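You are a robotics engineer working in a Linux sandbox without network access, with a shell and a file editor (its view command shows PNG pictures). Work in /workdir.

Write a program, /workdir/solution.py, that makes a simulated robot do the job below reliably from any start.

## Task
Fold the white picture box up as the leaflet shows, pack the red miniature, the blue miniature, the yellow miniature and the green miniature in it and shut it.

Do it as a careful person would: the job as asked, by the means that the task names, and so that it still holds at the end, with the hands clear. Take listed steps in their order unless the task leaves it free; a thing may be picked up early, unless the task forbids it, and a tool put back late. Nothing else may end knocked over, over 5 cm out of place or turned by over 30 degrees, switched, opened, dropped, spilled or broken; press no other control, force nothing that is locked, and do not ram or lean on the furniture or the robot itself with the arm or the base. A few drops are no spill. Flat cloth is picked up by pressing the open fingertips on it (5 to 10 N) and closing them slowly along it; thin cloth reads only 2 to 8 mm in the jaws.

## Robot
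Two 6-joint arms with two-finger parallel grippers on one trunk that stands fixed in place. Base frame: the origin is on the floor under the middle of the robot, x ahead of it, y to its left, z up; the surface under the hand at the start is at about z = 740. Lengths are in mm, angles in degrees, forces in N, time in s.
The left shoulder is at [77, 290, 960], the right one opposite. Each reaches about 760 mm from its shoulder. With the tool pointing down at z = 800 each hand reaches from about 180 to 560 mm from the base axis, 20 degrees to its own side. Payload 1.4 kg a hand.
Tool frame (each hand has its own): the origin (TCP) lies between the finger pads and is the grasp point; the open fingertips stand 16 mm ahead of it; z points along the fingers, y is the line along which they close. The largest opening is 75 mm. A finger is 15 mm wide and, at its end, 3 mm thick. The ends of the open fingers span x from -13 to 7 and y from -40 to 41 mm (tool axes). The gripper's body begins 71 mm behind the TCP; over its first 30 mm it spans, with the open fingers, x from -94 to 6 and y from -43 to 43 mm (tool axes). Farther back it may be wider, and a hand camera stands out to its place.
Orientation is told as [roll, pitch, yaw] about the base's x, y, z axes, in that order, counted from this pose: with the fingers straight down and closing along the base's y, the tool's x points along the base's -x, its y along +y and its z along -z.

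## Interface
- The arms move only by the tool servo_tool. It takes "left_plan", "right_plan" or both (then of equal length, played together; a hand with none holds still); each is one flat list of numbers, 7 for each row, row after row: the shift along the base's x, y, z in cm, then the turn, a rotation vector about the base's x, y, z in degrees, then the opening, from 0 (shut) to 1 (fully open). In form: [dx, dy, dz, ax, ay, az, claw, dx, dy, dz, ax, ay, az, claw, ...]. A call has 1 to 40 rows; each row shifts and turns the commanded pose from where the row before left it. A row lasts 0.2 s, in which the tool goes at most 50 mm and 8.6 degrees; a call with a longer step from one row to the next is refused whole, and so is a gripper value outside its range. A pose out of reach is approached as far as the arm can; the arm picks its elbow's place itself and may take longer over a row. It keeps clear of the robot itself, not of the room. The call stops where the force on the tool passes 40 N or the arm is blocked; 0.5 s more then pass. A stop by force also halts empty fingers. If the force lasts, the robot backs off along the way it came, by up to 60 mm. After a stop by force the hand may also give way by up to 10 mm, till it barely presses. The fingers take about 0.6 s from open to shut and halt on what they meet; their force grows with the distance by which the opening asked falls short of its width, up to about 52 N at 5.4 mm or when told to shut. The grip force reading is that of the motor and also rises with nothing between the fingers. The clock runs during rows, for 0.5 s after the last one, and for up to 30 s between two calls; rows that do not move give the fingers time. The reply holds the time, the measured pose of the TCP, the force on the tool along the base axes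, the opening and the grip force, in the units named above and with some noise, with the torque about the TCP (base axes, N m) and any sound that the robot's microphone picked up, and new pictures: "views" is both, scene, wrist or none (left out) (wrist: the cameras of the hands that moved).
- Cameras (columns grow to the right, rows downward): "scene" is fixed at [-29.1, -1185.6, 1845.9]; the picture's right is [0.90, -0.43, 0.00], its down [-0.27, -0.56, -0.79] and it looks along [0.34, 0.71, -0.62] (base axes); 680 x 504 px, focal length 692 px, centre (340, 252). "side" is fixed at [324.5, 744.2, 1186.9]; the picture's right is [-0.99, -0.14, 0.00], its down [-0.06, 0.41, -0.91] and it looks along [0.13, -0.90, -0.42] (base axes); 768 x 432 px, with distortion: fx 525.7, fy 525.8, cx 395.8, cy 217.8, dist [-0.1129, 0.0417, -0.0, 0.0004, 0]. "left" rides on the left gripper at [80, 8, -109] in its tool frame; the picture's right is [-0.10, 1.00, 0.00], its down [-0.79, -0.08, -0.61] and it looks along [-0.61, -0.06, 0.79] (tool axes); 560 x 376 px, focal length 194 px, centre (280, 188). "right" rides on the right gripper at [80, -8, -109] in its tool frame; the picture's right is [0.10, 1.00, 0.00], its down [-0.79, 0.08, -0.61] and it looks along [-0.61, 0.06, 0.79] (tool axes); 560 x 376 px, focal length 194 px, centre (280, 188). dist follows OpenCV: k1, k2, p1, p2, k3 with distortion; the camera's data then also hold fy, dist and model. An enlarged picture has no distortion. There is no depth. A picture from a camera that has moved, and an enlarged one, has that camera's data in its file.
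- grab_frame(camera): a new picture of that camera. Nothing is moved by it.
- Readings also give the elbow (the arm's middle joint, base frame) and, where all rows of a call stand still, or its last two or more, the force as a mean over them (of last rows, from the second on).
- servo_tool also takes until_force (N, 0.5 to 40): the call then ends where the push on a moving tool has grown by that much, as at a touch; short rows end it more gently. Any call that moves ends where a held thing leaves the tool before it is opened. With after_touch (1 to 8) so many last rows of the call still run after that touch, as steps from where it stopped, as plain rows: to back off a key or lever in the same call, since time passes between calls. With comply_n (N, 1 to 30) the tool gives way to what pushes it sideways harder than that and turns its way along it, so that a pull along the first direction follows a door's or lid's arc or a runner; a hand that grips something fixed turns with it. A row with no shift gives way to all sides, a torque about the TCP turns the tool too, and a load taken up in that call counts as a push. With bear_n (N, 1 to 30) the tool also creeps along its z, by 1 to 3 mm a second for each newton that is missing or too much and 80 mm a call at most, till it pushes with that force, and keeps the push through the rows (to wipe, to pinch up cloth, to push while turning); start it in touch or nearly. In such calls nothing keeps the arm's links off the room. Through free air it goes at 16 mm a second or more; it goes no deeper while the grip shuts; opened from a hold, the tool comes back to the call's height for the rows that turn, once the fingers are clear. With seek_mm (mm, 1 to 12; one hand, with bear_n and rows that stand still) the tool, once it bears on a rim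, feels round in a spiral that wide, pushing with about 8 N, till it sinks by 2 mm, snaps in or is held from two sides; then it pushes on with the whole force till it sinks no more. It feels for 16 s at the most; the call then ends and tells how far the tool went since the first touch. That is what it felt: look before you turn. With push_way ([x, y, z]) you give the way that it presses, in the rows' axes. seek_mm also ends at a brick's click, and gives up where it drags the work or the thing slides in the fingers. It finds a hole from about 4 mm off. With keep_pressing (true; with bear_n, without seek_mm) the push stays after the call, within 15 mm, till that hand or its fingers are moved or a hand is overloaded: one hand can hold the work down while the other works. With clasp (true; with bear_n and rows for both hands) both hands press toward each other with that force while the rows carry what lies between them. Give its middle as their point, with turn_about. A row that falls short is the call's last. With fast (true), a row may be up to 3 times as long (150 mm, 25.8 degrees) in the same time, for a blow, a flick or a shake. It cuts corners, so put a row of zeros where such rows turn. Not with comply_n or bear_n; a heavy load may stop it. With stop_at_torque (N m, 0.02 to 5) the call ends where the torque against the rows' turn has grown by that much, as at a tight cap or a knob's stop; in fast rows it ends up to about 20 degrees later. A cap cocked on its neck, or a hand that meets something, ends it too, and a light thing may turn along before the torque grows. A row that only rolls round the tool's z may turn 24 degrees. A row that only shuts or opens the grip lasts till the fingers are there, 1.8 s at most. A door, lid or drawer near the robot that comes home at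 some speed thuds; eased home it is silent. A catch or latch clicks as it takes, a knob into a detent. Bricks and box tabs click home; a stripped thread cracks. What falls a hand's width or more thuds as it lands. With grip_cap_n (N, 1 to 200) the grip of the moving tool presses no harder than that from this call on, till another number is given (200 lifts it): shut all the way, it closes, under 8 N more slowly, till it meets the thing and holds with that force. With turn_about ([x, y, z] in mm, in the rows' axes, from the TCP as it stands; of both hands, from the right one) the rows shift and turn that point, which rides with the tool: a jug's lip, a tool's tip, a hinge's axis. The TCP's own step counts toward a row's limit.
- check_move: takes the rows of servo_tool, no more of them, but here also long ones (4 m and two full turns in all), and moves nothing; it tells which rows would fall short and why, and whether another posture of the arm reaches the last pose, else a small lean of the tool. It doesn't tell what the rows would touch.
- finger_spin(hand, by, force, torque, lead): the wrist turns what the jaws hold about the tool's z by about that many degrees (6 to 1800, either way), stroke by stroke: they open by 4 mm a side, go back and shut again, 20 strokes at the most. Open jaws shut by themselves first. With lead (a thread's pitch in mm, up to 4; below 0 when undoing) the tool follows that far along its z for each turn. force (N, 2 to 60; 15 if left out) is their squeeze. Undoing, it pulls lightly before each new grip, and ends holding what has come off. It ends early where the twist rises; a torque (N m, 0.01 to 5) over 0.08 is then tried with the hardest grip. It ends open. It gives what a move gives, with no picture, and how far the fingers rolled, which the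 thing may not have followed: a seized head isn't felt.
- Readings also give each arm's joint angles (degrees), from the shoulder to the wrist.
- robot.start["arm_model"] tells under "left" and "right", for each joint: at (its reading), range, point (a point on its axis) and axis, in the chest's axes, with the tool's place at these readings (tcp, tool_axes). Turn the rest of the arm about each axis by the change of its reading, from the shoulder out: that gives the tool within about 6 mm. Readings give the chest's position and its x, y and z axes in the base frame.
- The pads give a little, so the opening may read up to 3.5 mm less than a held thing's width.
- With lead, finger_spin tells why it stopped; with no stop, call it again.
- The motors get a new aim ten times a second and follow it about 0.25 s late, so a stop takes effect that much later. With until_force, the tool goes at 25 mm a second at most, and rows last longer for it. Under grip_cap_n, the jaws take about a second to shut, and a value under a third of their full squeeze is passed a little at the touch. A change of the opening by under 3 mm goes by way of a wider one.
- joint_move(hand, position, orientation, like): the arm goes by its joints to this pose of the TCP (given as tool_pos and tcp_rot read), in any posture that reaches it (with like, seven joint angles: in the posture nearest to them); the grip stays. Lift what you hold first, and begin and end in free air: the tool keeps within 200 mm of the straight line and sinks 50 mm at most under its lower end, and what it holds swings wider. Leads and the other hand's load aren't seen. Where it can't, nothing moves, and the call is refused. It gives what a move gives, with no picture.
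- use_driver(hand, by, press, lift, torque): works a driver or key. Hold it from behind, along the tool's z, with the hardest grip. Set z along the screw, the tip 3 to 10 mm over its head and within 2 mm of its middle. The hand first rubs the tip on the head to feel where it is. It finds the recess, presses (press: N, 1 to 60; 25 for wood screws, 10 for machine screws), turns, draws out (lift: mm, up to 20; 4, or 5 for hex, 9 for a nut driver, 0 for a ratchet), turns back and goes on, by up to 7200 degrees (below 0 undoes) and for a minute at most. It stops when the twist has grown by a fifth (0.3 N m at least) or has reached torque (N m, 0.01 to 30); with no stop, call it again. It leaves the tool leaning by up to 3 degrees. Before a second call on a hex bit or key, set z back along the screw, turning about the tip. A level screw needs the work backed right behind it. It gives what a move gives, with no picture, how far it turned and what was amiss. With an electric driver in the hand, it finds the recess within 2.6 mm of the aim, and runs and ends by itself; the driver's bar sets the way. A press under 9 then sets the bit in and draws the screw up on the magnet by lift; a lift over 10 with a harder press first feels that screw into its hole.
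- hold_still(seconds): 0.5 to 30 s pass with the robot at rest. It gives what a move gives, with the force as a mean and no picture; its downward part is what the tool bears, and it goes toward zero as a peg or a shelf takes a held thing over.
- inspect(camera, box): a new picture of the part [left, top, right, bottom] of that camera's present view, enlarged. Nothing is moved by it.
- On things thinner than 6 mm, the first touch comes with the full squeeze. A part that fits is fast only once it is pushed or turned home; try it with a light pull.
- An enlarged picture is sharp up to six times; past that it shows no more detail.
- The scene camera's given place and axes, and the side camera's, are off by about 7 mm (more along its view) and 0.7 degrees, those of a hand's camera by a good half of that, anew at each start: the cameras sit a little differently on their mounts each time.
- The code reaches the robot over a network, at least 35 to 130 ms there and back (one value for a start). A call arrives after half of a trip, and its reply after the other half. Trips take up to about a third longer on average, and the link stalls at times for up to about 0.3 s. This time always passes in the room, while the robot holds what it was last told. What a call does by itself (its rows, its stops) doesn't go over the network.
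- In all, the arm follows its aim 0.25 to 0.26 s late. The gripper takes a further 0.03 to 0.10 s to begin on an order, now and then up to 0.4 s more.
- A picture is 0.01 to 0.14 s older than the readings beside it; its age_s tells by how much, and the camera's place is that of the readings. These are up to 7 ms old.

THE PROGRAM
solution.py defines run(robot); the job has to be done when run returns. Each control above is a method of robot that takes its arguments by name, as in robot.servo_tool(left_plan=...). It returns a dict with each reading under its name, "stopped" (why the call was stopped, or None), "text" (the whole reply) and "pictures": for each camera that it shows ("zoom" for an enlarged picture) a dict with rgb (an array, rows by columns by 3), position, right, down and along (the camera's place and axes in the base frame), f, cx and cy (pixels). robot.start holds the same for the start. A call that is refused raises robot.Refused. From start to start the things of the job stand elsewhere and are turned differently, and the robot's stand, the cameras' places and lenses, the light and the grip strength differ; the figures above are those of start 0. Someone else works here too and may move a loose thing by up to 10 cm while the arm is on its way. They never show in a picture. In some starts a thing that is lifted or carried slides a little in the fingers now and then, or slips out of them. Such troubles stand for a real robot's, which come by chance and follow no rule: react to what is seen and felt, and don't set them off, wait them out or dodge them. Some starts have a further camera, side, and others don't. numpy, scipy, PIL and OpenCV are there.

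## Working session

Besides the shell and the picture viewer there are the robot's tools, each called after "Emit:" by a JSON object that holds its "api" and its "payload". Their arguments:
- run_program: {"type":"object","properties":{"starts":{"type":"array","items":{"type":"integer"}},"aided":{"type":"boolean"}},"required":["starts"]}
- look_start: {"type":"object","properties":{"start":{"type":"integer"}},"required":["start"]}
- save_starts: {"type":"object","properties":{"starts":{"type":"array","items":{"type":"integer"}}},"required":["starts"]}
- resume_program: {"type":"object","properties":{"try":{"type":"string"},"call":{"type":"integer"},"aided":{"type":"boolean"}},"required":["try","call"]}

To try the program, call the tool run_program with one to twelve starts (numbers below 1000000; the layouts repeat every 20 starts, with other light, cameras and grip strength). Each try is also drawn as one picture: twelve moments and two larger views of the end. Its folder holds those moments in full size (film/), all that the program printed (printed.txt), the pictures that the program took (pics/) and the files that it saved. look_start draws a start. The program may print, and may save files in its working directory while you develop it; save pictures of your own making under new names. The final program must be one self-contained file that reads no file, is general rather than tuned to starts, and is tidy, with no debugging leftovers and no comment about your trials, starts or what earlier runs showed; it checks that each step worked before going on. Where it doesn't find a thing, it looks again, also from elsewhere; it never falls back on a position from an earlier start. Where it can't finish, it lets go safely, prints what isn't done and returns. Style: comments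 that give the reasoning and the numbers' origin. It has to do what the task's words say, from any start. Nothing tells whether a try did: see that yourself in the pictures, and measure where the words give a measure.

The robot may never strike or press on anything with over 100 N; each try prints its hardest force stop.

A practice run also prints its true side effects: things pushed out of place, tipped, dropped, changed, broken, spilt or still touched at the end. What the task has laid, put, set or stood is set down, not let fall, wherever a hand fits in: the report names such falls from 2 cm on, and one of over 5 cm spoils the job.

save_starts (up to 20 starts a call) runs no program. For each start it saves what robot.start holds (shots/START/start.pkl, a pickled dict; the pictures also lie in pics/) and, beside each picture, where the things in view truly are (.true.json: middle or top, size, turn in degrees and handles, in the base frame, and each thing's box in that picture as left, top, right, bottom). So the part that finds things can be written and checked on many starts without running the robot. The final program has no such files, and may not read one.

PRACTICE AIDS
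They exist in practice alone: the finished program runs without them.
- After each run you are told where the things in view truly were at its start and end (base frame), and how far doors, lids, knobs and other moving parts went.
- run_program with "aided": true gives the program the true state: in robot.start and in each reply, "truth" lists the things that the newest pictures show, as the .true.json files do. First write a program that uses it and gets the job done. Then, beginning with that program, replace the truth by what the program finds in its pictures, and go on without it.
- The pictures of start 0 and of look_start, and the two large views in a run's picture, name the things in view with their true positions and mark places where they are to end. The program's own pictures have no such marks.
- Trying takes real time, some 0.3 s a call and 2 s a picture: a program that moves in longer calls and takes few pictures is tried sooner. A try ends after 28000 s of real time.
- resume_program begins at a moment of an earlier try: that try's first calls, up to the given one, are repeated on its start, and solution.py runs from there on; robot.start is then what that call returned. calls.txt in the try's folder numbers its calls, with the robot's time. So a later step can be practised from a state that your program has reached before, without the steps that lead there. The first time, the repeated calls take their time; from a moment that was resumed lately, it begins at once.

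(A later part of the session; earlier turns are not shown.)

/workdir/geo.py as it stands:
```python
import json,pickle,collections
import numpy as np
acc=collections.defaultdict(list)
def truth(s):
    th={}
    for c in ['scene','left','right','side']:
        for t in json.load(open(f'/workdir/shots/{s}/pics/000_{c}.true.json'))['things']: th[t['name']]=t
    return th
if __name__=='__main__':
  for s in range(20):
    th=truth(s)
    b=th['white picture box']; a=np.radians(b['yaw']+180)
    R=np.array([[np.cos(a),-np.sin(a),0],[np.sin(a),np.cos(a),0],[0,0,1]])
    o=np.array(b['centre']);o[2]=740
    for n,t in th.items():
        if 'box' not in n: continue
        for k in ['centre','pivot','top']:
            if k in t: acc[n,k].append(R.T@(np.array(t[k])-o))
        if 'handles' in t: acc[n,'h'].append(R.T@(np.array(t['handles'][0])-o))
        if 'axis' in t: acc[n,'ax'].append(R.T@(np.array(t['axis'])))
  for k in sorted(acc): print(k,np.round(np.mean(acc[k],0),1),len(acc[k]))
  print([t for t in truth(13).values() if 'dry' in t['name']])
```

Emit:
{"api": "resume_program", "payload": {"try": "081_start116", "call": 410, "aided": true}}

```text
start 116: the program ran to its end; ended at 947 s after 55 calls; force stops 0; side effects: none; picture: runs/082_start116/film.png
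truly, at the start (base frame, mm): white picture box middle [449.0, 42.0, 741.0], turned 175.0 degrees; red miniature middle [635.0, 53.0, 754.0], turned -92.0 degrees; white picture box inside top [449.0, 41.0, 743.0], turned 175.0 degrees; blue miniature middle [627.0, -29.0, 754.0], turned -97.0 degrees; yellow miniature middle [620.0, -110.0, 754.0], turned -94.0 degrees; green miniature middle [613.0, -192.0, 754.0], turned -98.0 degrees; white picture box right lid wing middle [327.0, -178.0, 741.0], turned to 0.0 degrees (shut 90.0, open 0.0); white picture box lid middle [429.0, -184.0, 741.0], turned to 0.0 degrees (shut 90.0, open 0.0); white picture box lid flap middle [420.0, -290.0, 741.0], turned to 0.0 degrees (shut 90.0, open 0.0); white picture box right back ear middle [328.0, -63.0, 741.0], turned to 0.0 degrees (shut 90.0, open 0.0); white picture box right side middle [338.0, 52.0, 741.0], turned to 0.0 degrees (shut 90.0, open 0.0); white picture box right front ear middle [348.0, 169.0, 741.0], turned to 0.0 degrees (shut 90.0, open 0.0); white picture box back wall middle [439.0, -73.0, 741.0], turned to -0.0 degrees (shut 90.0, open 0.0); white picture box left lid wing middle [530.0, -195.0, 741.0], turned to 0.0 degrees (shut 90.0, open 0.0); white picture box front wall middle [459.0, 158.0, 741.0], turned to -0.0 degrees (shut 90.0, open 0.0); white picture box wall top middle [461.0, 181.0, 741.0], turned to 0.0 degrees (shut 90.0, open 0.0)
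truly, at the end (base frame, mm): white picture box middle [385.0, 14.0, 741.0], turned -180.0 degrees; red miniature middle [421.0, -21.0, 751.0], turned -88.0 degrees; white picture box inside top [385.0, 12.0, 743.0], turned -180.0 degrees; blue miniature middle [341.0, -22.0, 751.0], turned -87.0 degrees; yellow miniature middle [424.0, 45.0, 751.0], turned -87.0 degrees; green miniature middle [344.0, 46.0, 751.0], turned -89.0 degrees; white picture box wall top middle [385.0, 108.0, 781.0], turned to 87.3 degrees (shut 90.0, open 0.0); white picture box inner wall middle [385.0, 104.0, 762.0], turned to 91.6 degrees (shut 90.0, open 0.0); white picture box front wall middle [385.0, 111.0, 761.0], turned to 89.2 degrees (shut 90.0, open 0.0); white picture box lid middle [385.0, 7.0, 777.0], turned to 94.8 degrees (shut 90.0, open 0.0); white picture box lid flap middle [385.0, 99.0, 759.0], turned to 84.7 degrees (shut 90.0, open 0.0); white picture box right front ear middle [317.0, 107.0, 761.0], turned to 89.5 degrees (shut 90.0, open 0.0); white picture box back wall middle [386.0, -83.0, 761.0], turned to 87.2 degrees (shut 90.0, open 0.0); white picture box left front ear middle [452.0, 108.0, 761.0], turned to 89.5 degrees (shut 90.0, open 0.0); white picture box right back ear middle [317.0, -80.0, 761.0], turned to 89.9 degrees (shut 90.0, open 0.0); white picture box left back ear middle [455.0, -79.0, 761.0], turned to 89.8 degrees (shut 90.0, open 0.0)
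truly, parts that move: white picture box right lid wing turns from 90 (shut) to 0 (open) degrees: 0 at the start, 0 to 149.1 on the way, 87.2 at the end; white picture box lid turns from 90 (shut) to 0 (open) degrees: 0 at the start, -2.5 to 94.8 on the way, 94.8 at the end; white picture box lid flap turns from 90 (shut) to 0 (open) degrees: 0 at the start, -15.7 to 111.9 on the way, 84.7 at the end; white picture box right back ear turns from 90 (shut) to 0 (open) degrees: 0 at the start, -4 to 152.2 on the way, 89.9 at the end; white picture box right side turns from 90 (shut) to 0 (open) degrees: 0 at the start, 0 to 135.5 on the way, 89.4 at the end; white picture box right front ear turns from 90 (shut) to 0 (open) degrees: 0 at the start, -2.5 to 149.6 on the way, 89.5 at the end; white picture box back wall turns from 90 (shut) to 0 (open) degrees: -0 at the start, -0.2 to 90.6 on the way, 87.2 at the end; white picture box left lid wing turns from 90 (shut) to 0 (open) degrees: 0 at the start, -0.1 to 150.3 on the way, 88.6 at the end
```

```bash
cd /workdir && ./lg 116 '== pack' | head -30; cp -r src src_082; ./fin; grep -n -i -E "dev|dry|truth|debug|todo|pickle|open\(" solution.py; python3 -m pyflakes solution.py 2>&1 | head; cat dry.py | head -60
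```

```text
== pack #410 13:35:24 t=843
v001 #414 lr 0.80 (451 -4 -0) flap=66 wing-=87 lid=13 wing+=89 top=89 ear-=90 heel-=90 inner=90 front=89 back=31 
 g(-3 -5 8) g- y- y(1 -2 2) r(2 1 0) r(2 -2 3) b(2 -2 0) b(1 -1 1)v002 #417 l 0.53/0.75 (449 -2 -0) ear+=90 side+=89 side-=89 heel+=88 ERR top-19 inner-50
v004 #421 lr 0.77 (449 -59 -0) ERR top-19 inner-51
 PICK right 18 (605 -196)
 g(0 1 2)v006 #430 r 0.75 (448 -57 -1) ERR top-17 inner-51
 g(1 1 1) in hand (-4 1 1)
 o49.3 g40 e (-1 1 1) F (1 1 7)
 in box (-42 29 3) 1
v008 #438 lr 0.82 (450 -56 -0) ERR top-13 inner-55
 g(2 -1 2) g(2 3 0) y(3 -2 0) y(2 1 6) r(2 1 -2) r(2 3 2) b(2 0 1) b(1 -1 1)== shut #438 13:36:16 t=892
 back=91 lid=74 flap=66 wing+=89 wing-=87 o0.0 g43 e (1 2 -2) F (-2 -2 1)
 back=86 lid=91 flap=96 o0.0 g42 e (2 -6 -9) F (4 -1 10)
 back=87 lid=95 flap=96? wing+=89 wing-=87 o0.0 g42 e (-2 -3 -7) F (2 0 15)
v015 #465 lr 0.95 (382 13 1) off(-3 -1 1) lid=95 flap=85 back=87 
== end #465 13:37:19
2180 solution.py
888:BOARD_TOP = TABLE + 6                      # they lie on a loose drying board, 85 mm wide
1114:        self.board = np.zeros((0, 2))          # points along the drying board's near edge
1267:        """The drying board mustn't be pushed about. Its near edge lies half its width before the miniatures' row."""
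1411:        """How far out the squared blank can lie at this y before it meets the drying board."""
python3.13: No module named pyflakes
"""offline reach check: python3 dry.py START  (a robot that just follows its rows)"""
import pickle,sys,runpy,os,io,contextlib,numpy as np
from scipy.spatial.transform import Rotation as Rot
st=pickle.load(open(f'/workdir/shots/{sys.argv[1]}/start.pkl','rb'))
import geo; st["truth"]=list(geo.truth(int(sys.argv[1])).values())
os.makedirs('/tmp/dry',exist_ok=True); os.chdir('/tmp/dry')
m=runpy.run_path('/workdir/solution.py')
D=np.diag([-1.,1,-1])
PL=[]
class Fake:
    class Refused(Exception): pass
    def __init__(s):
        s.start=st; s.r=dict(st); s.r['pictures']=dict(st['pictures'],zoom=st['pictures']['scene']); s.r['text']='click'
        s.ch={h:m['Chain'](st['arm_model'][h],np.array([0,0,960.])) for h in('left','right')}
    def servo_tool(s,**k):
        r=dict(s.r); PL.append(k)
        for h in('left','right'):
            if h+'_plan' not in k: continue
            p=np.array(r[h+'_tool_pos']);R=Rot.from_euler('xyz',r[h+'_tcp_rot'],degrees=True).as_matrix()@D
            q=np.array(r[h+'_joint angles'])[[0,1,3,4,5,6]]
            for row in np.reshape(k[h+'_plan'],(-1,7)):
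                p=p+row[:3]*10; R=m['turn'](row[3:6])@R; q=s.ch[h].solve(p,R,q)
            r[h+'_tool_pos']=p.tolist(); r[h+'_tcp_rot']=Rot.from_matrix(R@D).as_euler('xyz',degrees=True).tolist(); r[h+'_joint angles']=np.insert(q,2,0).tolist(); r[h+'_opening']=row[6]*75+3*(row[6]<.6); r[h+'_grasp_force']=15*(row[6]<.55)
        s.r=r; return r
    def __getattr__(s,n): return lambda **k:s.r
with contextlib.redirect_stdout(io.StringIO()): m['run'](Fake())
print('dry ok')
pickle.dump(PL,open('/tmp/plans.pkl','wb'))
```

```bash
cd /workdir && grep -n "clicks" src/*.py | grep -v dev.py; sed -n '/def lock_tabs/,/From here on/p' src/job.py; grep -c "click" runs/081_start*/log.txt | tr '\n' ' '
```

```text
src/arm.py:321:        self.robot, self.reply, self.clicks = robot, robot.start, 0
src/arm.py:339:            self.clicks += text.count('click')
src/job.py:169:                if self.angle('top') < 20 or self.rig.clicks >= 2:
src/job.py:762:            if self.rig.clicks >= 2:
src/job.py:787:            if self.rig.clicks >= 2:
src/job.py:795:            self.rig.clicks = 0
src/job.py:804:        if not self.seat():                    # no clicks were heard, so the wall's shape has to tell
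    def lock_tabs(self):
        """Pinches the double wall and rocks the hand, which shears the inner wall down till both tabs click."""
        arm = self.left

        def pose(rock):
            return self.place(ROLL_X, 93.5, 14), self.heading() @ turn(rock, 0, 0) @ DOWN
        for rock, down in ((12, 12), (14, 15), (16, 18)):
            arm.wait(4, claw=6).go()
            if arm.opening() < 7.3:            # both walls and the ear between them read about 9
                return False
            for share in (0.5, 1):
                arm.to(*pose(rock * share), push=-UP * down, claw=6, step=3).wait(4).go()
            self.note('front top inner ear+ ear- side+ side-')  #DEV
            arm.to(*pose(rock), step=3).go()
            arm.to(*pose(0), claw=14, step=3).go()      # back with a loose grip, like a ratchet
            if self.rig.clicks >= 2:
                break
        arm.wait(3, claw=SPAN)                 # wide, for a wall that springs back would wedge between the fingers
        self.rise(arm)
        arm.go()
        self.eye.expect(2, front=90, top=77, inner=103, **{'side+': 89, 'side-': 89, 'ear+': 90, 'ear-': 90})
        self.eye.loosen(5, 2)
        return True

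    def front_stands(self):
        return self.angle('front') > 78 and self.angle('top') + self.angle('inner') > 160

    def seat(self):
        """Presses on the wall's top, so that the tabs go all the way in. Returns whether both have clicked."""
        arm = self.left
        self.park(self.right)
        for x in (0, 40, -40):
            self.travel(arm, self.place(x, 91, 58), self.stance(arm, 0, 90), claw=0)
            self.sight(arm)
            if not self.front_stands():
                break
            arm.settle().to(self.place(x, 91, 44), step=4).to(push=-UP * 28).wait(10).go()
            self.note('front top inner side+')  #DEV
            self.lift(arm)
            self.rig.go()
            if self.rig.clicks >= 2:
                return True
        return False

    def fold_front(self):
        if not self.front_stands():
            self.slide(366, 0, 2)
            self.straighten()
            self.rig.clicks = 0
            curled = self.angle('top') + self.angle('inner') > 80
            self.raise_front(curled)
            if not (self.roll_inner(curled) and self.lock_tabs()):
                self.left.to(step=3).wait(3, claw=SPAN).go()
                self.eye.expect(15, front=45, top=65, inner=25)
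                self.eye.loosen(8, 3)
                self.doubt_sides()
                raise Trouble('the inner wall does not roll over')
        if not self.seat():                    # no clicks were heard, so the wall's shape has to tell
            self.eye.expect(10, **{name: self.angle(name) for name in FRONT})
            self.overview()
            if not self.front_stands() or self.angle('top') < 80:
                raise Trouble('the tabs are not in their slots')
        self.eye.expect(1, front=90, top=90, inner=90)

    # ----- From here on the stiff front wall is the left hand's handle
runs/081_start112/log.txt:1 runs/081_start113/log.txt:1 runs/081_start114/log.txt:1 runs/081_start115/log.txt:1 runs/081_start116/log.txt:1 runs/081_start117/log.txt:1 runs/081_start118/log.txt:1 runs/081_start119/log.txt:1 runs/081_start140/log.txt:1 runs/081_start145/log.txt:1 runs/081_start149/log.txt:1 runs/081_start150/log.txt:1 
```

Emit:
{"api": "run_program", "payload": {"starts": [160,161,162,163,164,165,166,167,168,169,170,171]}}

```text
start 160: the program ran to its end; ended at 905 s after 418 calls; force stops 0; side effects: none; picture: runs/083_start160/film.png
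truly, at the start (base frame, mm): white picture box middle [405.0, 65.0, 741.0], turned -173.0 degrees; red miniature middle [628.0, -98.0, 754.0], turned 94.0 degrees; white picture box inside top [406.0, 64.0, 743.0], turned -173.0 degrees; blue miniature middle [626.0, -16.0, 754.0], turned 89.0 degrees; yellow miniature middle [624.0, 66.0, 754.0], turned 92.0 degrees; green miniature middle [622.0, 148.0, 754.0], turned 88.0 degrees; white picture box front wall middle [391.0, 181.0, 741.0], turned to -0.0 degrees (shut 90.0, open 0.0); white picture box wall top middle [388.0, 204.0, 741.0], turned to 0.0 degrees (shut 90.0, open 0.0); white picture box inner wall middle [386.0, 226.0, 741.0], turned to 0.0 degrees (shut 90.0, open 0.0); white picture box right front ear middle [281.0, 168.0, 741.0], turned to 0.0 degrees (shut 90.0, open 0.0); white picture box right side middle [295.0, 52.0, 741.0], turned to 0.0 degrees (shut 90.0, open 0.0); white picture box right lid wing middle [332.0, -175.0, 741.0], turned to 0.0 degrees (shut 90.0, open 0.0); white picture box right back ear middle [310.0, -63.0, 741.0], turned to 0.0 degrees (shut 90.0, open 0.0); white picture box left front ear middle [501.0, 196.0, 741.0], turned to 0.0 degrees (shut 90.0, open 0.0); white picture box left side middle [516.0, 79.0, 741.0], turned to 0.0 degrees (shut 90.0, open 0.0); white picture box lid middle [433.0, -160.0, 741.0], turned to 0.0 degrees (shut 90.0, open 0.0)
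truly, at the end (base frame, mm): white picture box middle [372.0, 69.0, 741.0], turned -176.0 degrees; red miniature middle [414.0, 44.0, 751.0], turned 104.0 degrees; white picture box inside top [372.0, 67.0, 743.0], turned -176.0 degrees; blue miniature middle [327.0, 40.0, 751.0], turned 82.0 degrees; yellow miniature middle [403.0, 107.0, 751.0], turned 92.0 degrees; green miniature middle [326.0, 100.0, 751.0], turned 91.0 degrees; white picture box lid flap middle [368.0, 127.0, 828.0], turned to -6.4 degrees (shut 90.0, open 0.0); white picture box wall top middle [366.0, 162.0, 781.0], turned to 88.5 degrees (shut 90.0, open 0.0); white picture box lid middle [375.0, 26.0, 792.0], turned to 128.2 degrees (shut 90.0, open 0.0); white picture box inner wall middle [366.0, 158.0, 762.0], turned to 90.4 degrees (shut 90.0, open 0.0); white picture box front wall middle [366.0, 165.0, 761.0], turned to 89.2 degrees (shut 90.0, open 0.0); white picture box right front ear middle [298.0, 157.0, 762.0], turned to 89.5 degrees (shut 90.0, open 0.0); white picture box left front ear middle [434.0, 166.0, 762.0], turned to 89.5 degrees (shut 90.0, open 0.0); white picture box right lid wing middle [291.0, 28.0, 779.0], turned to 103.2 degrees (shut 90.0, open 0.0); white picture box left lid wing middle [458.0, 39.0, 779.0], turned to 103.4 degrees (shut 90.0, open 0.0); white picture box right side middle [280.0, 63.0, 761.0], turned to 88.5 degrees (shut 90.0, open 0.0)
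truly, parts that move: white picture box front wall turns from 90 (shut) to 0 (open) degrees: -0 at the start, -0.1 to 90.8 on the way, 89.2 at the end; white picture box wall top turns from 90 (shut) to 0 (open) degrees: 0 at the start, -0.3 to 97.8 on the way, 88.5 at the end; white picture box inner wall turns from 90 (shut) to 0 (open) degrees: 0 at the start, 0 to 109.9 on the way, 90.4 at the end; white picture box right front ear turns from 90 (shut) to 0 (open) degrees: 0 at the start, -0.2 to 152.1 on the way, 89.5 at the end; white picture box right side turns from 90 (shut) to 0 (open) degrees: 0 at the start, 0 to 133.3 on the way, 88.5 at the end; white picture box right lid wing turns from 90 (shut) to 0 (open) degrees: 0 at the start, 0 to 148.3 on the way, 103.2 at the end; white picture box right back ear turns from 90 (shut) to 0 (open) degrees: 0 at the start, 0 to 172 on the way, 172 at the end; white picture box left front ear turns from 90 (shut) to 0 (open) degrees: 0 at the start, -9.9 to 148.1 on the way, 89.5 at the end
The box is folded, packed and shut.

start 161: the program ran to its end; ended at 909 s after 441 calls; force stops 0; side effects: none; picture: runs/083_start161/film.png
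truly, at the start (base frame, mm): white picture box middle [299.0, 62.0, 741.0], turned -162.0 degrees; red miniature middle [534.0, 132.0, 754.0], turned -86.0 degrees; white picture box inside top [300.0, 61.0, 743.0], turned -162.0 degrees; blue miniature middle [535.0, 50.0, 754.0], turned -91.0 degrees; yellow miniature middle [537.0, -32.0, 754.0], turned -88.0 degrees; green miniature middle [538.0, -114.0, 754.0], turned -92.0 degrees; white picture box back wall middle [335.0, -48.0, 741.0], turned to -0.0 degrees (shut 90.0, open 0.0); white picture box right back ear middle [229.0, -82.0, 741.0], turned to 0.0 degrees (shut 90.0, open 0.0); white picture box lid middle [369.0, -154.0, 741.0], turned to 0.0 degrees (shut 90.0, open 0.0); white picture box right lid wing middle [273.0, -188.0, 741.0], turned to 0.0 degrees (shut 90.0, open 0.0); white picture box left back ear middle [440.0, -13.0, 741.0], turned to 0.0 degrees (shut 90.0, open 0.0); white picture box left lid wing middle [467.0, -125.0, 741.0], turned to 0.0 degrees (shut 90.0, open 0.0); white picture box right side middle [193.0, 28.0, 741.0], turned to 0.0 degrees (shut 90.0, open 0.0); white picture box front wall middle [263.0, 173.0, 741.0], turned to -0.0 degrees (shut 90.0, open 0.0); white picture box wall top middle [256.0, 195.0, 741.0], turned to 0.0 degrees (shut 90.0, open 0.0); white picture box lid flap middle [402.0, -255.0, 741.0], turned to 0.0 degrees (shut 90.0, open 0.0)
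truly, at the end (base frame, mm): white picture box middle [363.0, -5.0, 741.0], turned 180.0 degrees; red miniature middle [405.0, -47.0, 751.0], turned -86.0 degrees; white picture box inside top [363.0, -6.0, 743.0], turned 180.0 degrees; blue miniature middle [321.0, -39.0, 751.0], turned -89.0 degrees; yellow miniature middle [401.0, 22.0, 751.0], turned -87.0 degrees; green miniature middle [324.0, 23.0, 751.0], turned -88.0 degrees; white picture box wall top middle [364.0, 89.0, 781.0], turned to 89.0 degrees (shut 90.0, open 0.0); white picture box inner wall middle [364.0, 85.0, 762.0], turned to 90.0 degrees (shut 90.0, open 0.0); white picture box front wall middle [364.0, 92.0, 761.0], turned to 89.2 degrees (shut 90.0, open 0.0); white picture box lid flap middle [364.0, 81.0, 759.0], turned to 84.6 degrees (shut 90.0, open 0.0); white picture box right front ear middle [296.0, 89.0, 761.0], turned to 89.5 degrees (shut 90.0, open 0.0); white picture box lid middle [363.0, -12.0, 777.0], turned to 94.9 degrees (shut 90.0, open 0.0); white picture box back wall middle [363.0, -102.0, 761.0], turned to 87.2 degrees (shut 90.0, open 0.0); white picture box left front ear middle [431.0, 88.0, 761.0], turned to 89.5 degrees (shut 90.0, open 0.0); white picture box right back ear middle [293.0, -98.0, 761.0], turned to 89.7 degrees (shut 90.0, open 0.0); white picture box left back ear middle [432.0, -98.0, 761.0], turned to 89.7 degrees (shut 90.0, open 0.0)
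truly, parts that move: white picture box back wall turns from 90 (shut) to 0 (open) degrees: -0 at the start, -0.2 to 90.6 on the way, 87.2 at the end; white picture box right back ear turns from 90 (shut) to 0 (open) degrees: 0 at the start, -6.5 to 152.5 on the way, 89.7 at the end; white picture box lid turns from 90 (shut) to 0 (open) degrees: 0 at the start, -0.6 to 95 on the way, 94.9 at the end; white picture box right lid wing turns from 90 (shut) to 0 (open) degrees: 0 at the start, 0 to 149.3 on the way, 87.3 at the end; white picture box left back ear turns from 90 (shut) to 0 (open) degrees: 0 at the start, -9.9 to 147.9 on the way, 89.7 at the end; white picture box left lid wing turns from 90 (shut) to 0 (open) degrees: 0 at the start, -1.2 to 148.6 on the way, 87.2 at the end; white picture box right side turns from 90 (shut) to 0 (open) degrees: 0 at the start, 0 to 138.6 on the way, 89.5 at the end; white picture box front wall turns from 90 (shut) to 0 (open) degrees: -0 at the start, -0.2 to 90.8 on the way, 89.2 at the end
The box is folded, packed and shut.

start 162: the program ran to its end; ended at 889 s after 418 calls; force stops 0; side effects: none; picture: runs/083_start162/film.png
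truly, at the start (base frame, mm): white picture box middle [371.0, 78.0, 741.0], turned -165.0 degrees; red miniature middle [573.0, 170.0, 754.0], turned 97.0 degrees; white picture box inside top [371.0, 76.0, 743.0], turned -165.0 degrees; blue miniature middle [567.0, 252.0, 754.0], turned 92.0 degrees; yellow miniature middle [561.0, 334.0, 754.0], turned 95.0 degrees; green miniature middle [555.0, 415.0, 754.0], turned 91.0 degrees; white picture box right side middle [263.0, 49.0, 741.0], turned to 0.0 degrees (shut 90.0, open 0.0); white picture box right back ear middle [294.0, -63.0, 741.0], turned to 0.0 degrees (shut 90.0, open 0.0); white picture box back wall middle [401.0, -34.0, 741.0], turned to -0.0 degrees (shut 90.0, open 0.0); white picture box right front ear middle [233.0, 162.0, 741.0], turned to 0.0 degrees (shut 90.0, open 0.0); white picture box right lid wing middle [333.0, -171.0, 741.0], turned to 0.0 degrees (shut 90.0, open 0.0); white picture box front wall middle [340.0, 190.0, 741.0], turned to -0.0 degrees (shut 90.0, open 0.0); white picture box lid middle [430.0, -142.0, 741.0], turned to 0.0 degrees (shut 90.0, open 0.0); white picture box wall top middle [334.0, 212.0, 741.0], turned to 0.0 degrees (shut 90.0, open 0.0); white picture box left side middle [478.0, 107.0, 741.0], turned to 0.0 degrees (shut 90.0, open 0.0); white picture box left back ear middle [508.0, -5.0, 741.0], turned to 0.0 degrees (shut 90.0, open 0.0)
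truly, at the end (base frame, mm): white picture box middle [376.0, 55.0, 741.0], turned -178.0 degrees; red miniature middle [415.0, 26.0, 751.0], turned 92.0 degrees; white picture box inside top [376.0, 53.0, 743.0], turned -178.0 degrees; blue miniature middle [343.0, 21.0, 751.0], turned 94.0 degrees; yellow miniature middle [410.0, 93.0, 751.0], turned 91.0 degrees; green miniature middle [333.0, 86.0, 751.0], turned 92.0 degrees; white picture box wall top middle [372.0, 149.0, 781.0], turned to 89.3 degrees (shut 90.0, open 0.0); white picture box inner wall middle [373.0, 145.0, 761.0], turned to 89.7 degrees (shut 90.0, open 0.0); white picture box front wall middle [372.0, 152.0, 761.0], turned to 89.2 degrees (shut 90.0, open 0.0); white picture box lid flap middle [373.0, 140.0, 759.0], turned to 84.8 degrees (shut 90.0, open 0.0); white picture box back wall middle [379.0, -42.0, 761.0], turned to 87.3 degrees (shut 90.0, open 0.0); white picture box lid middle [376.0, 48.0, 777.0], turned to 94.7 degrees (shut 90.0, open 0.0); white picture box right front ear middle [305.0, 146.0, 761.0], turned to 89.5 degrees (shut 90.0, open 0.0); white picture box left front ear middle [440.0, 151.0, 761.0], turned to 89.5 degrees (shut 90.0, open 0.0); white picture box right back ear middle [309.0, -40.0, 761.0], turned to 90.0 degrees (shut 90.0, open 0.0); white picture box left back ear middle [448.0, -36.0, 761.0], turned to 90.0 degrees (shut 90.0, open 0.0)
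truly, parts that move: white picture box right side turns from 90 (shut) to 0 (open) degrees: 0 at the start, 0 to 133.7 on the way, 89.4 at the end; white picture box right back ear turns from 90 (shut) to 0 (open) degrees: 0 at the start, 0 to 150.1 on the way, 90 at the end; white picture box back wall turns from 90 (shut) to 0 (open) degrees: -0 at the start, -0.5 to 90.6 on the way, 87.3 at the end; white picture box right front ear turns from 90 (shut) to 0 (open) degrees: 0 at the start, -0.3 to 150.5 on the way, 89.5 at the end; white picture box right lid wing turns from 90 (shut) to 0 (open) degrees: 0 at the start, -0.1 to 147.4 on the way, 87.4 at the end; white picture box front wall turns from 90 (shut) to 0 (open) degrees: -0 at the start, -0.2 to 90.8 on the way, 89.2 at the end; white picture box lid turns from 90 (shut) to 0 (open) degrees: 0 at the start, -0.9 to 94.7 on the way, 94.7 at the end; white picture box wall top turns from 90 (shut) to 0 (open) degrees: 0 at the start, -0.3 to 97.4 on the way, 89.3 at the end
The box is folded, packed and shut.

start 163: the program ran to its end; ended at 949 s after 458 calls; force stops 0; side effects: none; picture: runs/083_start163/film.png
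truly, at the start (base frame, mm): white picture box middle [338.0, -65.0, 741.0], turned -155.0 degrees; red miniature middle [576.0, -104.0, 754.0], turned 94.0 degrees; white picture box inside top [338.0, -66.0, 743.0], turned -155.0 degrees; blue miniature middle [574.0, -22.0, 754.0], turned 89.0 degrees; yellow miniature middle [572.0, 60.0, 754.0], turned 92.0 degrees; green miniature middle [570.0, 142.0, 754.0], turned 88.0 degrees; white picture box right back ear middle [285.0, -216.0, 741.0], turned to 0.0 degrees (shut 90.0, open 0.0); white picture box right side middle [237.0, -111.0, 741.0], turned to 0.0 degrees (shut 90.0, open 0.0); white picture box back wall middle [386.0, -170.0, 741.0], turned to -0.0 degrees (shut 90.0, open 0.0); white picture box inner wall middle [270.0, 82.0, 741.0], turned to 0.0 degrees (shut 90.0, open 0.0); white picture box wall top middle [279.0, 62.0, 741.0], turned to 0.0 degrees (shut 90.0, open 0.0); white picture box left front ear middle [389.0, 89.0, 741.0], turned to 0.0 degrees (shut 90.0, open 0.0); white picture box front wall middle [289.0, 41.0, 741.0], turned to -0.0 degrees (shut 90.0, open 0.0); white picture box right lid wing middle [342.0, -316.0, 741.0], turned to 0.0 degrees (shut 90.0, open 0.0); white picture box lid middle [433.0, -271.0, 741.0], turned to 0.0 degrees (shut 90.0, open 0.0); white picture box right front ear middle [188.0, -5.0, 741.0], turned to 0.0 degrees (shut 90.0, open 0.0)
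truly, at the end (base frame, mm): white picture box middle [371.0, 4.0, 741.0], turned 178.0 degrees; red miniature middle [407.0, -29.0, 751.0], turned 91.0 degrees; white picture box inside top [371.0, 3.0, 743.0], turned 178.0 degrees; blue miniature middle [328.0, -28.0, 751.0], turned 92.0 degrees; yellow miniature middle [413.0, 34.0, 751.0], turned 88.0 degrees; green miniature middle [331.0, 39.0, 751.0], turned 89.0 degrees; white picture box wall top middle [373.0, 98.0, 781.0], turned to 87.7 degrees (shut 90.0, open 0.0); white picture box inner wall middle [373.0, 94.0, 762.0], turned to 91.2 degrees (shut 90.0, open 0.0); white picture box front wall middle [373.0, 101.0, 761.0], turned to 89.2 degrees (shut 90.0, open 0.0); white picture box lid flap middle [373.0, 90.0, 759.0], turned to 84.7 degrees (shut 90.0, open 0.0); white picture box back wall middle [368.0, -93.0, 761.0], turned to 87.3 degrees (shut 90.0, open 0.0); white picture box right front ear middle [306.0, 100.0, 761.0], turned to 89.5 degrees (shut 90.0, open 0.0); white picture box lid middle [371.0, -2.0, 777.0], turned to 94.8 degrees (shut 90.0, open 0.0); white picture box left front ear middle [441.0, 96.0, 761.0], turned to 89.5 degrees (shut 90.0, open 0.0); white picture box right back ear middle [299.0, -87.0, 761.0], turned to 89.9 degrees (shut 90.0, open 0.0); white picture box left back ear middle [437.0, -91.0, 761.0], turned to 89.9 degrees (shut 90.0, open 0.0)
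truly, parts that move: white picture box right back ear turns from 90 (shut) to 0 (open) degrees: 0 at the start, -4.1 to 155.6 on the way, 89.9 at the end; white picture box right side turns from 90 (shut) to 0 (open) degrees: 0 at the start, 0 to 135.5 on the way, 89.4 at the end; white picture box back wall turns from 90 (shut) to 0 (open) degrees: -0 at the start, -0.3 to 90.6 on the way, 87.3 at the end; white picture box inner wall turns from 90 (shut) to 0 (open) degrees: 0 at the start, 0 to 110.9 on the way, 91.2 at the end; white picture box wall top turns from 90 (shut) to 0 (open) degrees: 0 at the start, -0.4 to 98.3 on the way, 87.7 at the end; white picture box left front ear turns from 90 (shut) to 0 (open) degrees: 0 at the start, -10.8 to 148.5 on the way, 89.5 at the end; white picture box front wall turns from 90 (shut) to 0 (open) degrees: -0 at the start, -0.4 to 90.8 on the way, 89.2 at the end; white picture box right lid wing turns from 90 (shut) to 0 (open) degrees: 0 at the start, 0 to 149.2 on the way, 88.4 at the end
The box is folded, packed and shut.

start 164: the program ran to its end; ended at 933 s after 425 calls; force stops 0; side effects: none; picture: runs/083_start164/film.png
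truly, at the start (base frame, mm): white picture box middle [328.0, 4.0, 741.0], turned 170.0 degrees; red miniature middle [573.0, -113.0, 754.0], turned 85.0 degrees; white picture box inside top [327.0, 3.0, 743.0], turned 170.0 degrees; blue miniature middle [585.0, -31.0, 754.0], turned 80.0 degrees; yellow miniature middle [596.0, 50.0, 754.0], turned 83.0 degrees; green miniature middle [607.0, 131.0, 754.0], turned 79.0 degrees; white picture box front wall middle [347.0, 119.0, 741.0], turned to -0.0 degrees (shut 90.0, open 0.0); white picture box wall top middle [351.0, 142.0, 741.0], turned to 0.0 degrees (shut 90.0, open 0.0); white picture box inner wall middle [355.0, 164.0, 741.0], turned to 0.0 degrees (shut 90.0, open 0.0); white picture box right front ear middle [238.0, 139.0, 741.0], turned to 0.0 degrees (shut 90.0, open 0.0); white picture box right back ear middle [199.0, -91.0, 741.0], turned to 0.0 degrees (shut 90.0, open 0.0); white picture box back wall middle [308.0, -110.0, 741.0], turned to -0.0 degrees (shut 90.0, open 0.0); white picture box right side middle [218.0, 23.0, 741.0], turned to 0.0 degrees (shut 90.0, open 0.0); white picture box left front ear middle [457.0, 101.0, 741.0], turned to 0.0 degrees (shut 90.0, open 0.0); white picture box right lid wing middle [188.0, -205.0, 741.0], turned to 0.0 degrees (shut 90.0, open 0.0); white picture box lid middle [289.0, -220.0, 741.0], turned to 0.0 degrees (shut 90.0, open 0.0)
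truly, at the end (base frame, mm): white picture box middle [381.0, 49.0, 741.0], turned -179.0 degrees; red miniature middle [420.0, 18.0, 751.0], turned 94.0 degrees; white picture box inside top [381.0, 47.0, 743.0], turned -179.0 degrees; blue miniature middle [340.0, 17.0, 751.0], turned 91.0 degrees; yellow miniature middle [419.0, 86.0, 751.0], turned 87.0 degrees; green miniature middle [339.0, 87.0, 751.0], turned 89.0 degrees; white picture box wall top middle [380.0, 142.0, 781.0], turned to 87.7 degrees (shut 90.0, open 0.0); white picture box inner wall middle [380.0, 139.0, 762.0], turned to 91.3 degrees (shut 90.0, open 0.0); white picture box front wall middle [379.0, 146.0, 761.0], turned to 89.2 degrees (shut 90.0, open 0.0); white picture box lid middle [381.0, 42.0, 777.0], turned to 95.1 degrees (shut 90.0, open 0.0); white picture box lid flap middle [380.0, 134.0, 759.0], turned to 84.3 degrees (shut 90.0, open 0.0); white picture box back wall middle [383.0, -49.0, 761.0], turned to 86.9 degrees (shut 90.0, open 0.0); white picture box right front ear middle [313.0, 141.0, 760.0], turned to 89.5 degrees (shut 90.0, open 0.0); white picture box left front ear middle [446.0, 143.0, 760.0], turned to 89.5 degrees (shut 90.0, open 0.0); white picture box left back ear middle [452.0, -43.0, 760.0], turned to 89.4 degrees (shut 90.0, open 0.0); white picture box right lid wing middle [294.0, 42.0, 762.0], turned to 88.3 degrees (shut 90.0, open 0.0)
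truly, parts that move: white picture box front wall turns from 90 (shut) to 0 (open) degrees: -0 at the start, -0.1 to 90.8 on the way, 89.2 at the end; white picture box wall top turns from 90 (shut) to 0 (open) degrees: 0 at the start, -0.5 to 96.9 on the way, 87.7 at the end; white picture box inner wall turns from 90 (shut) to 0 (open) degrees: 0 at the start, 0 to 110.3 on the way, 91.3 at the end; white picture box right front ear turns from 90 (shut) to 0 (open) degrees: 0 at the start, -2.8 to 149.2 on the way, 89.5 at the end; white picture box right back ear turns from 90 (shut) to 0 (open) degrees: 0 at the start, -3 to 153.7 on the way, 89.4 at the end; white picture box back wall turns from 90 (shut) to 0 (open) degrees: -0 at the start, -1.2 to 86.9 on the way, 86.9 at the end; white picture box right side turns from 90 (shut) to 0 (open) degrees: 0 at the start, 0 to 136.4 on the way, 91.5 at the end; white picture box left front ear turns from 90 (shut) to 0 (open) degrees: 0 at the start, -12.8 to 148.4 on the way, 89.5 at the end
Trouble: the lid does not stay shut.
The box is folded, packed and shut.

start 165: the program ran to its end; ended at 857 s after 394 calls; force stops 0; side effects: none; picture: runs/083_start165/film.png
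truly, at the start (base frame, mm): white picture box middle [312.0, 2.0, 741.0], turned -174.0 degrees; red miniature middle [540.0, 29.0, 754.0], turned -92.0 degrees; white picture box inside top [312.0, 1.0, 743.0], turned -174.0 degrees; blue miniature middle [533.0, -53.0, 754.0], turned -97.0 degrees; yellow miniature middle [526.0, -135.0, 754.0], turned -94.0 degrees; green miniature middle [519.0, -216.0, 754.0], turned -98.0 degrees; white picture box lid middle [336.0, -224.0, 741.0], turned to 0.0 degrees (shut 90.0, open 0.0); white picture box back wall middle [324.0, -113.0, 741.0], turned to -0.0 degrees (shut 90.0, open 0.0); white picture box left lid wing middle [438.0, -215.0, 741.0], turned to 0.0 degrees (shut 90.0, open 0.0); white picture box right lid wing middle [235.0, -237.0, 741.0], turned to 0.0 degrees (shut 90.0, open 0.0); white picture box left back ear middle [434.0, -101.0, 741.0], turned to 0.0 degrees (shut 90.0, open 0.0); white picture box lid flap middle [348.0, -330.0, 741.0], turned to 0.0 degrees (shut 90.0, open 0.0); white picture box front wall middle [299.0, 118.0, 741.0], turned to -0.0 degrees (shut 90.0, open 0.0); white picture box right back ear middle [214.0, -124.0, 741.0], turned to 0.0 degrees (shut 90.0, open 0.0); white picture box wall top middle [297.0, 141.0, 741.0], turned to 0.0 degrees (shut 90.0, open 0.0); white picture box right front ear middle [189.0, 107.0, 741.0], turned to 0.0 degrees (shut 90.0, open 0.0)
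truly, at the end (base frame, mm): white picture box middle [368.0, 0.0, 741.0], turned 179.0 degrees; red miniature middle [409.0, -34.0, 751.0], turned -91.0 degrees; white picture box inside top [368.0, -2.0, 743.0], turned 179.0 degrees; blue miniature middle [327.0, -30.0, 751.0], turned -90.0 degrees; yellow miniature middle [406.0, 32.0, 751.0], turned -91.0 degrees; green miniature middle [328.0, 32.0, 751.0], turned -89.0 degrees; white picture box wall top middle [369.0, 93.0, 781.0], turned to 87.7 degrees (shut 90.0, open 0.0); white picture box inner wall middle [369.0, 90.0, 762.0], turned to 91.3 degrees (shut 90.0, open 0.0); white picture box front wall middle [369.0, 97.0, 761.0], turned to 89.2 degrees (shut 90.0, open 0.0); white picture box lid flap middle [369.0, 85.0, 759.0], turned to 84.3 degrees (shut 90.0, open 0.0); white picture box back wall middle [366.0, -98.0, 761.0], turned to 86.9 degrees (shut 90.0, open 0.0); white picture box lid middle [368.0, -7.0, 777.0], turned to 95.1 degrees (shut 90.0, open 0.0); white picture box left front ear middle [437.0, 92.0, 761.0], turned to 89.5 degrees (shut 90.0, open 0.0); white picture box right front ear middle [302.0, 94.0, 761.0], turned to 89.5 degrees (shut 90.0, open 0.0); white picture box left back ear middle [435.0, -95.0, 761.0], turned to 89.3 degrees (shut 90.0, open 0.0); white picture box right back ear middle [297.0, -92.0, 761.0], turned to 89.3 degrees (shut 90.0, open 0.0)
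truly, parts that move: white picture box lid turns from 90 (shut) to 0 (open) degrees: 0 at the start, -2.1 to 95.2 on the way, 95.1 at the end; white picture box back wall turns from 90 (shut) to 0 (open) degrees: -0 at the start, -0.3 to 90.6 on the way, 86.9 at the end; white picture box left lid wing turns from 90 (shut) to 0 (open) degrees: 0 at the start, 0 to 148 on the way, 87.6 at the end; white picture box right lid wing turns from 90 (shut) to 0 (open) degrees: 0 at the start, 0 to 148.4 on the way, 87.2 at the end; white picture box left back ear turns from 90 (shut) to 0 (open) degrees: 0 at the start, -10.4 to 147.3 on the way, 89.3 at the end; white picture box lid flap turns from 90 (shut) to 0 (open) degrees: 0 at the start, -14.4 to 111.3 on the way, 84.3 at the end; white picture box front wall turns from 90 (shut) to 0 (open) degrees: -0 at the start, -0.2 to 90.8 on the way, 89.2 at the end; white picture box right back ear turns from 90 (shut) to 0 (open) degrees: 0 at the start, -2 to 154.8 on the way, 89.3 at the end
The box is folded, packed and shut.

start 166: the program ran to its end; ended at 882 s after 409 calls; force stops 0; side effects: none; picture: runs/083_start166/film.png
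truly, at the start (base frame, mm): white picture box middle [389.0, -27.0, 741.0], turned 176.0 degrees; red miniature middle [576.0, 225.0, 754.0], turned -88.0 degrees; white picture box inside top [389.0, -28.0, 743.0], turned 176.0 degrees; blue miniature middle [575.0, 143.0, 754.0], turned -93.0 degrees; yellow miniature middle [573.0, 61.0, 754.0], turned -90.0 degrees; green miniature middle [572.0, -21.0, 754.0], turned -94.0 degrees; white picture box right side middle [278.0, -20.0, 741.0], turned to 0.0 degrees (shut 90.0, open 0.0); white picture box right back ear middle [271.0, -135.0, 741.0], turned to 0.0 degrees (shut 90.0, open 0.0); white picture box back wall middle [382.0, -143.0, 741.0], turned to -0.0 degrees (shut 90.0, open 0.0); white picture box right front ear middle [286.0, 98.0, 741.0], turned to 0.0 degrees (shut 90.0, open 0.0); white picture box front wall middle [396.0, 89.0, 741.0], turned to -0.0 degrees (shut 90.0, open 0.0); white picture box right lid wing middle [273.0, -250.0, 741.0], turned to 0.0 degrees (shut 90.0, open 0.0); white picture box wall top middle [398.0, 112.0, 741.0], turned to 0.0 degrees (shut 90.0, open 0.0); white picture box lid middle [375.0, -253.0, 741.0], turned to 0.0 degrees (shut 90.0, open 0.0); white picture box inner wall middle [399.0, 135.0, 741.0], turned to 0.0 degrees (shut 90.0, open 0.0); white picture box left side middle [500.0, -34.0, 741.0], turned to 0.0 degrees (shut 90.0, open 0.0)
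truly, at the end (base frame, mm): white picture box middle [387.0, 36.0, 741.0], turned 179.0 degrees; red miniature middle [426.0, 4.0, 751.0], turned -91.0 degrees; white picture box inside top [387.0, 34.0, 743.0], turned 179.0 degrees; blue miniature middle [347.0, -2.0, 751.0], turned -89.0 degrees; yellow miniature middle [424.0, 67.0, 751.0], turned -91.0 degrees; green miniature middle [351.0, 62.0, 751.0], turned -88.0 degrees; white picture box wall top middle [389.0, 129.0, 781.0], turned to 87.7 degrees (shut 90.0, open 0.0); white picture box inner wall middle [389.0, 125.0, 762.0], turned to 91.3 degrees (shut 90.0, open 0.0); white picture box front wall middle [389.0, 132.0, 761.0], turned to 89.2 degrees (shut 90.0, open 0.0); white picture box lid flap middle [389.0, 121.0, 759.0], turned to 84.8 degrees (shut 90.0, open 0.0); white picture box back wall middle [385.0, -62.0, 761.0], turned to 87.3 degrees (shut 90.0, open 0.0); white picture box right front ear middle [322.0, 130.0, 761.0], turned to 89.5 degrees (shut 90.0, open 0.0); white picture box lid middle [387.0, 29.0, 777.0], turned to 94.8 degrees (shut 90.0, open 0.0); white picture box left front ear middle [457.0, 128.0, 761.0], turned to 89.5 degrees (shut 90.0, open 0.0); white picture box right back ear middle [316.0, -56.0, 761.0], turned to 90.0 degrees (shut 90.0, open 0.0); white picture box left back ear middle [455.0, -59.0, 761.0], turned to 89.9 degrees (shut 90.0, open 0.0)
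truly, parts that move: white picture box right side turns from 90 (shut) to 0 (open) degrees: 0 at the start, 0 to 135.3 on the way, 89.4 at the end; white picture box right back ear turns from 90 (shut) to 0 (open) degrees: 0 at the start, -2 to 153.6 on the way, 90 at the end; white picture box back wall turns from 90 (shut) to 0 (open) degrees: -0 at the start, -0.3 to 90.6 on the way, 87.3 at the end; white picture box right front ear turns from 90 (shut) to 0 (open) degrees: 0 at the start, -2 to 152.9 on the way, 89.5 at the end; white picture box front wall turns from 90 (shut) to 0 (open) degrees: -0 at the start, -0.2 to 90.9 on the way, 89.2 at the end; white picture box right lid wing turns from 90 (shut) to 0 (open) degrees: 0 at the start, 0 to 149.2 on the way, 87.6 at the end; white picture box wall top turns from 90 (shut) to 0 (open) degrees: 0 at the start, -0.3 to 97 on the way, 87.7 at the end; white picture box lid turns from 90 (shut) to 0 (open) degrees: 0 at the start, -0.9 to 94.8 on the way, 94.8 at the end
The box is folded, packed and shut.

start 167: the program ran to its end; ended at 958 s after 447 calls; force stops 0; side effects: none; picture: runs/083_start167/film.png
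truly, at the start (base frame, mm): white picture box middle [286.0, -27.0, 741.0], turned 175.0 degrees; red miniature middle [535.0, -42.0, 754.0], turned 85.0 degrees; white picture box inside top [286.0, -28.0, 743.0], turned 175.0 degrees; blue miniature middle [546.0, 39.0, 754.0], turned 80.0 degrees; yellow miniature middle [557.0, 120.0, 754.0], turned 83.0 degrees; green miniature middle [568.0, 201.0, 754.0], turned 79.0 degrees; white picture box inner wall middle [300.0, 134.0, 741.0], turned to 0.0 degrees (shut 90.0, open 0.0); white picture box back wall middle [275.0, -142.0, 741.0], turned to -0.0 degrees (shut 90.0, open 0.0); white picture box left side middle [396.0, -37.0, 741.0], turned to 0.0 degrees (shut 90.0, open 0.0); white picture box left back ear middle [386.0, -152.0, 741.0], turned to 0.0 degrees (shut 90.0, open 0.0); white picture box wall top middle [298.0, 112.0, 741.0], turned to 0.0 degrees (shut 90.0, open 0.0); white picture box front wall middle [296.0, 89.0, 741.0], turned to -0.0 degrees (shut 90.0, open 0.0); white picture box left front ear middle [407.0, 80.0, 741.0], turned to 0.0 degrees (shut 90.0, open 0.0); white picture box right side middle [175.0, -17.0, 741.0], turned to 0.0 degrees (shut 90.0, open 0.0); white picture box right back ear middle [165.0, -132.0, 741.0], turned to 0.0 degrees (shut 90.0, open 0.0); white picture box lid middle [265.0, -253.0, 741.0], turned to 0.0 degrees (shut 90.0, open 0.0)
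truly, at the end (base frame, mm): white picture box middle [367.0, 49.0, 741.0], turned -179.0 degrees; red miniature middle [407.0, 13.0, 751.0], turned 92.0 degrees; white picture box inside top [367.0, 47.0, 743.0], turned -179.0 degrees; blue miniature middle [326.0, 16.0, 751.0], turned 90.0 degrees; yellow miniature middle [405.0, 82.0, 751.0], turned 89.0 degrees; green miniature middle [325.0, 78.0, 751.0], turned 91.0 degrees; white picture box wall top middle [365.0, 142.0, 781.0], turned to 86.7 degrees (shut 90.0, open 0.0); white picture box inner wall middle [365.0, 138.0, 762.0], turned to 92.3 degrees (shut 90.0, open 0.0); white picture box front wall middle [365.0, 145.0, 761.0], turned to 89.2 degrees (shut 90.0, open 0.0); white picture box back wall middle [369.0, -49.0, 761.0], turned to 87.4 degrees (shut 90.0, open 0.0); white picture box lid flap middle [365.0, 134.0, 759.0], turned to 84.9 degrees (shut 90.0, open 0.0); white picture box lid middle [367.0, 42.0, 777.0], turned to 94.7 degrees (shut 90.0, open 0.0); white picture box right front ear middle [297.0, 140.0, 761.0], turned to 89.5 degrees (shut 90.0, open 0.0); white picture box left front ear middle [432.0, 143.0, 761.0], turned to 89.5 degrees (shut 90.0, open 0.0); white picture box right back ear middle [299.0, -46.0, 761.0], turned to 90.1 degrees (shut 90.0, open 0.0); white picture box left back ear middle [438.0, -43.0, 761.0], turned to 90.0 degrees (shut 90.0, open 0.0)
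truly, parts that move: white picture box inner wall turns from 90 (shut) to 0 (open) degrees: 0 at the start, 0 to 110.1 on the way, 92.3 at the end; white picture box back wall turns from 90 (shut) to 0 (open) degrees: -0 at the start, -0.1 to 90.6 on the way, 87.4 at the end; white picture box left side turns from 90 (shut) to 0 (open) degrees: 0 at the start, 0 to 145.6 on the way, 89.4 at the end; white picture box left back ear turns from 90 (shut) to 0 (open) degrees: 0 at the start, -23.3 to 149.4 on the way, 90 at the end; white picture box wall top turns from 90 (shut) to 0 (open) degrees: 0 at the start, -0.2 to 95.4 on the way, 86.7 at the end; white picture box front wall turns from 90 (shut) to 0 (open) degrees: -0 at the start, -1.7 to 90.7 on the way, 89.2 at the end; white picture box left front ear turns from 90 (shut) to 0 (open) degrees: 0 at the start, -22.7 to 146.2 on the way, 89.5 at the end; white picture box right side turns from 90 (shut) to 0 (open) degrees: 0 at the start, 0 to 137.1 on the way, 89.4 at the end
The box is folded, packed and shut.

start 168: the program ran to its end; ended at 844 s after 378 calls; force stops 1, the hardest at 40 N; side effects: none; picture: runs/083_start168/film.png
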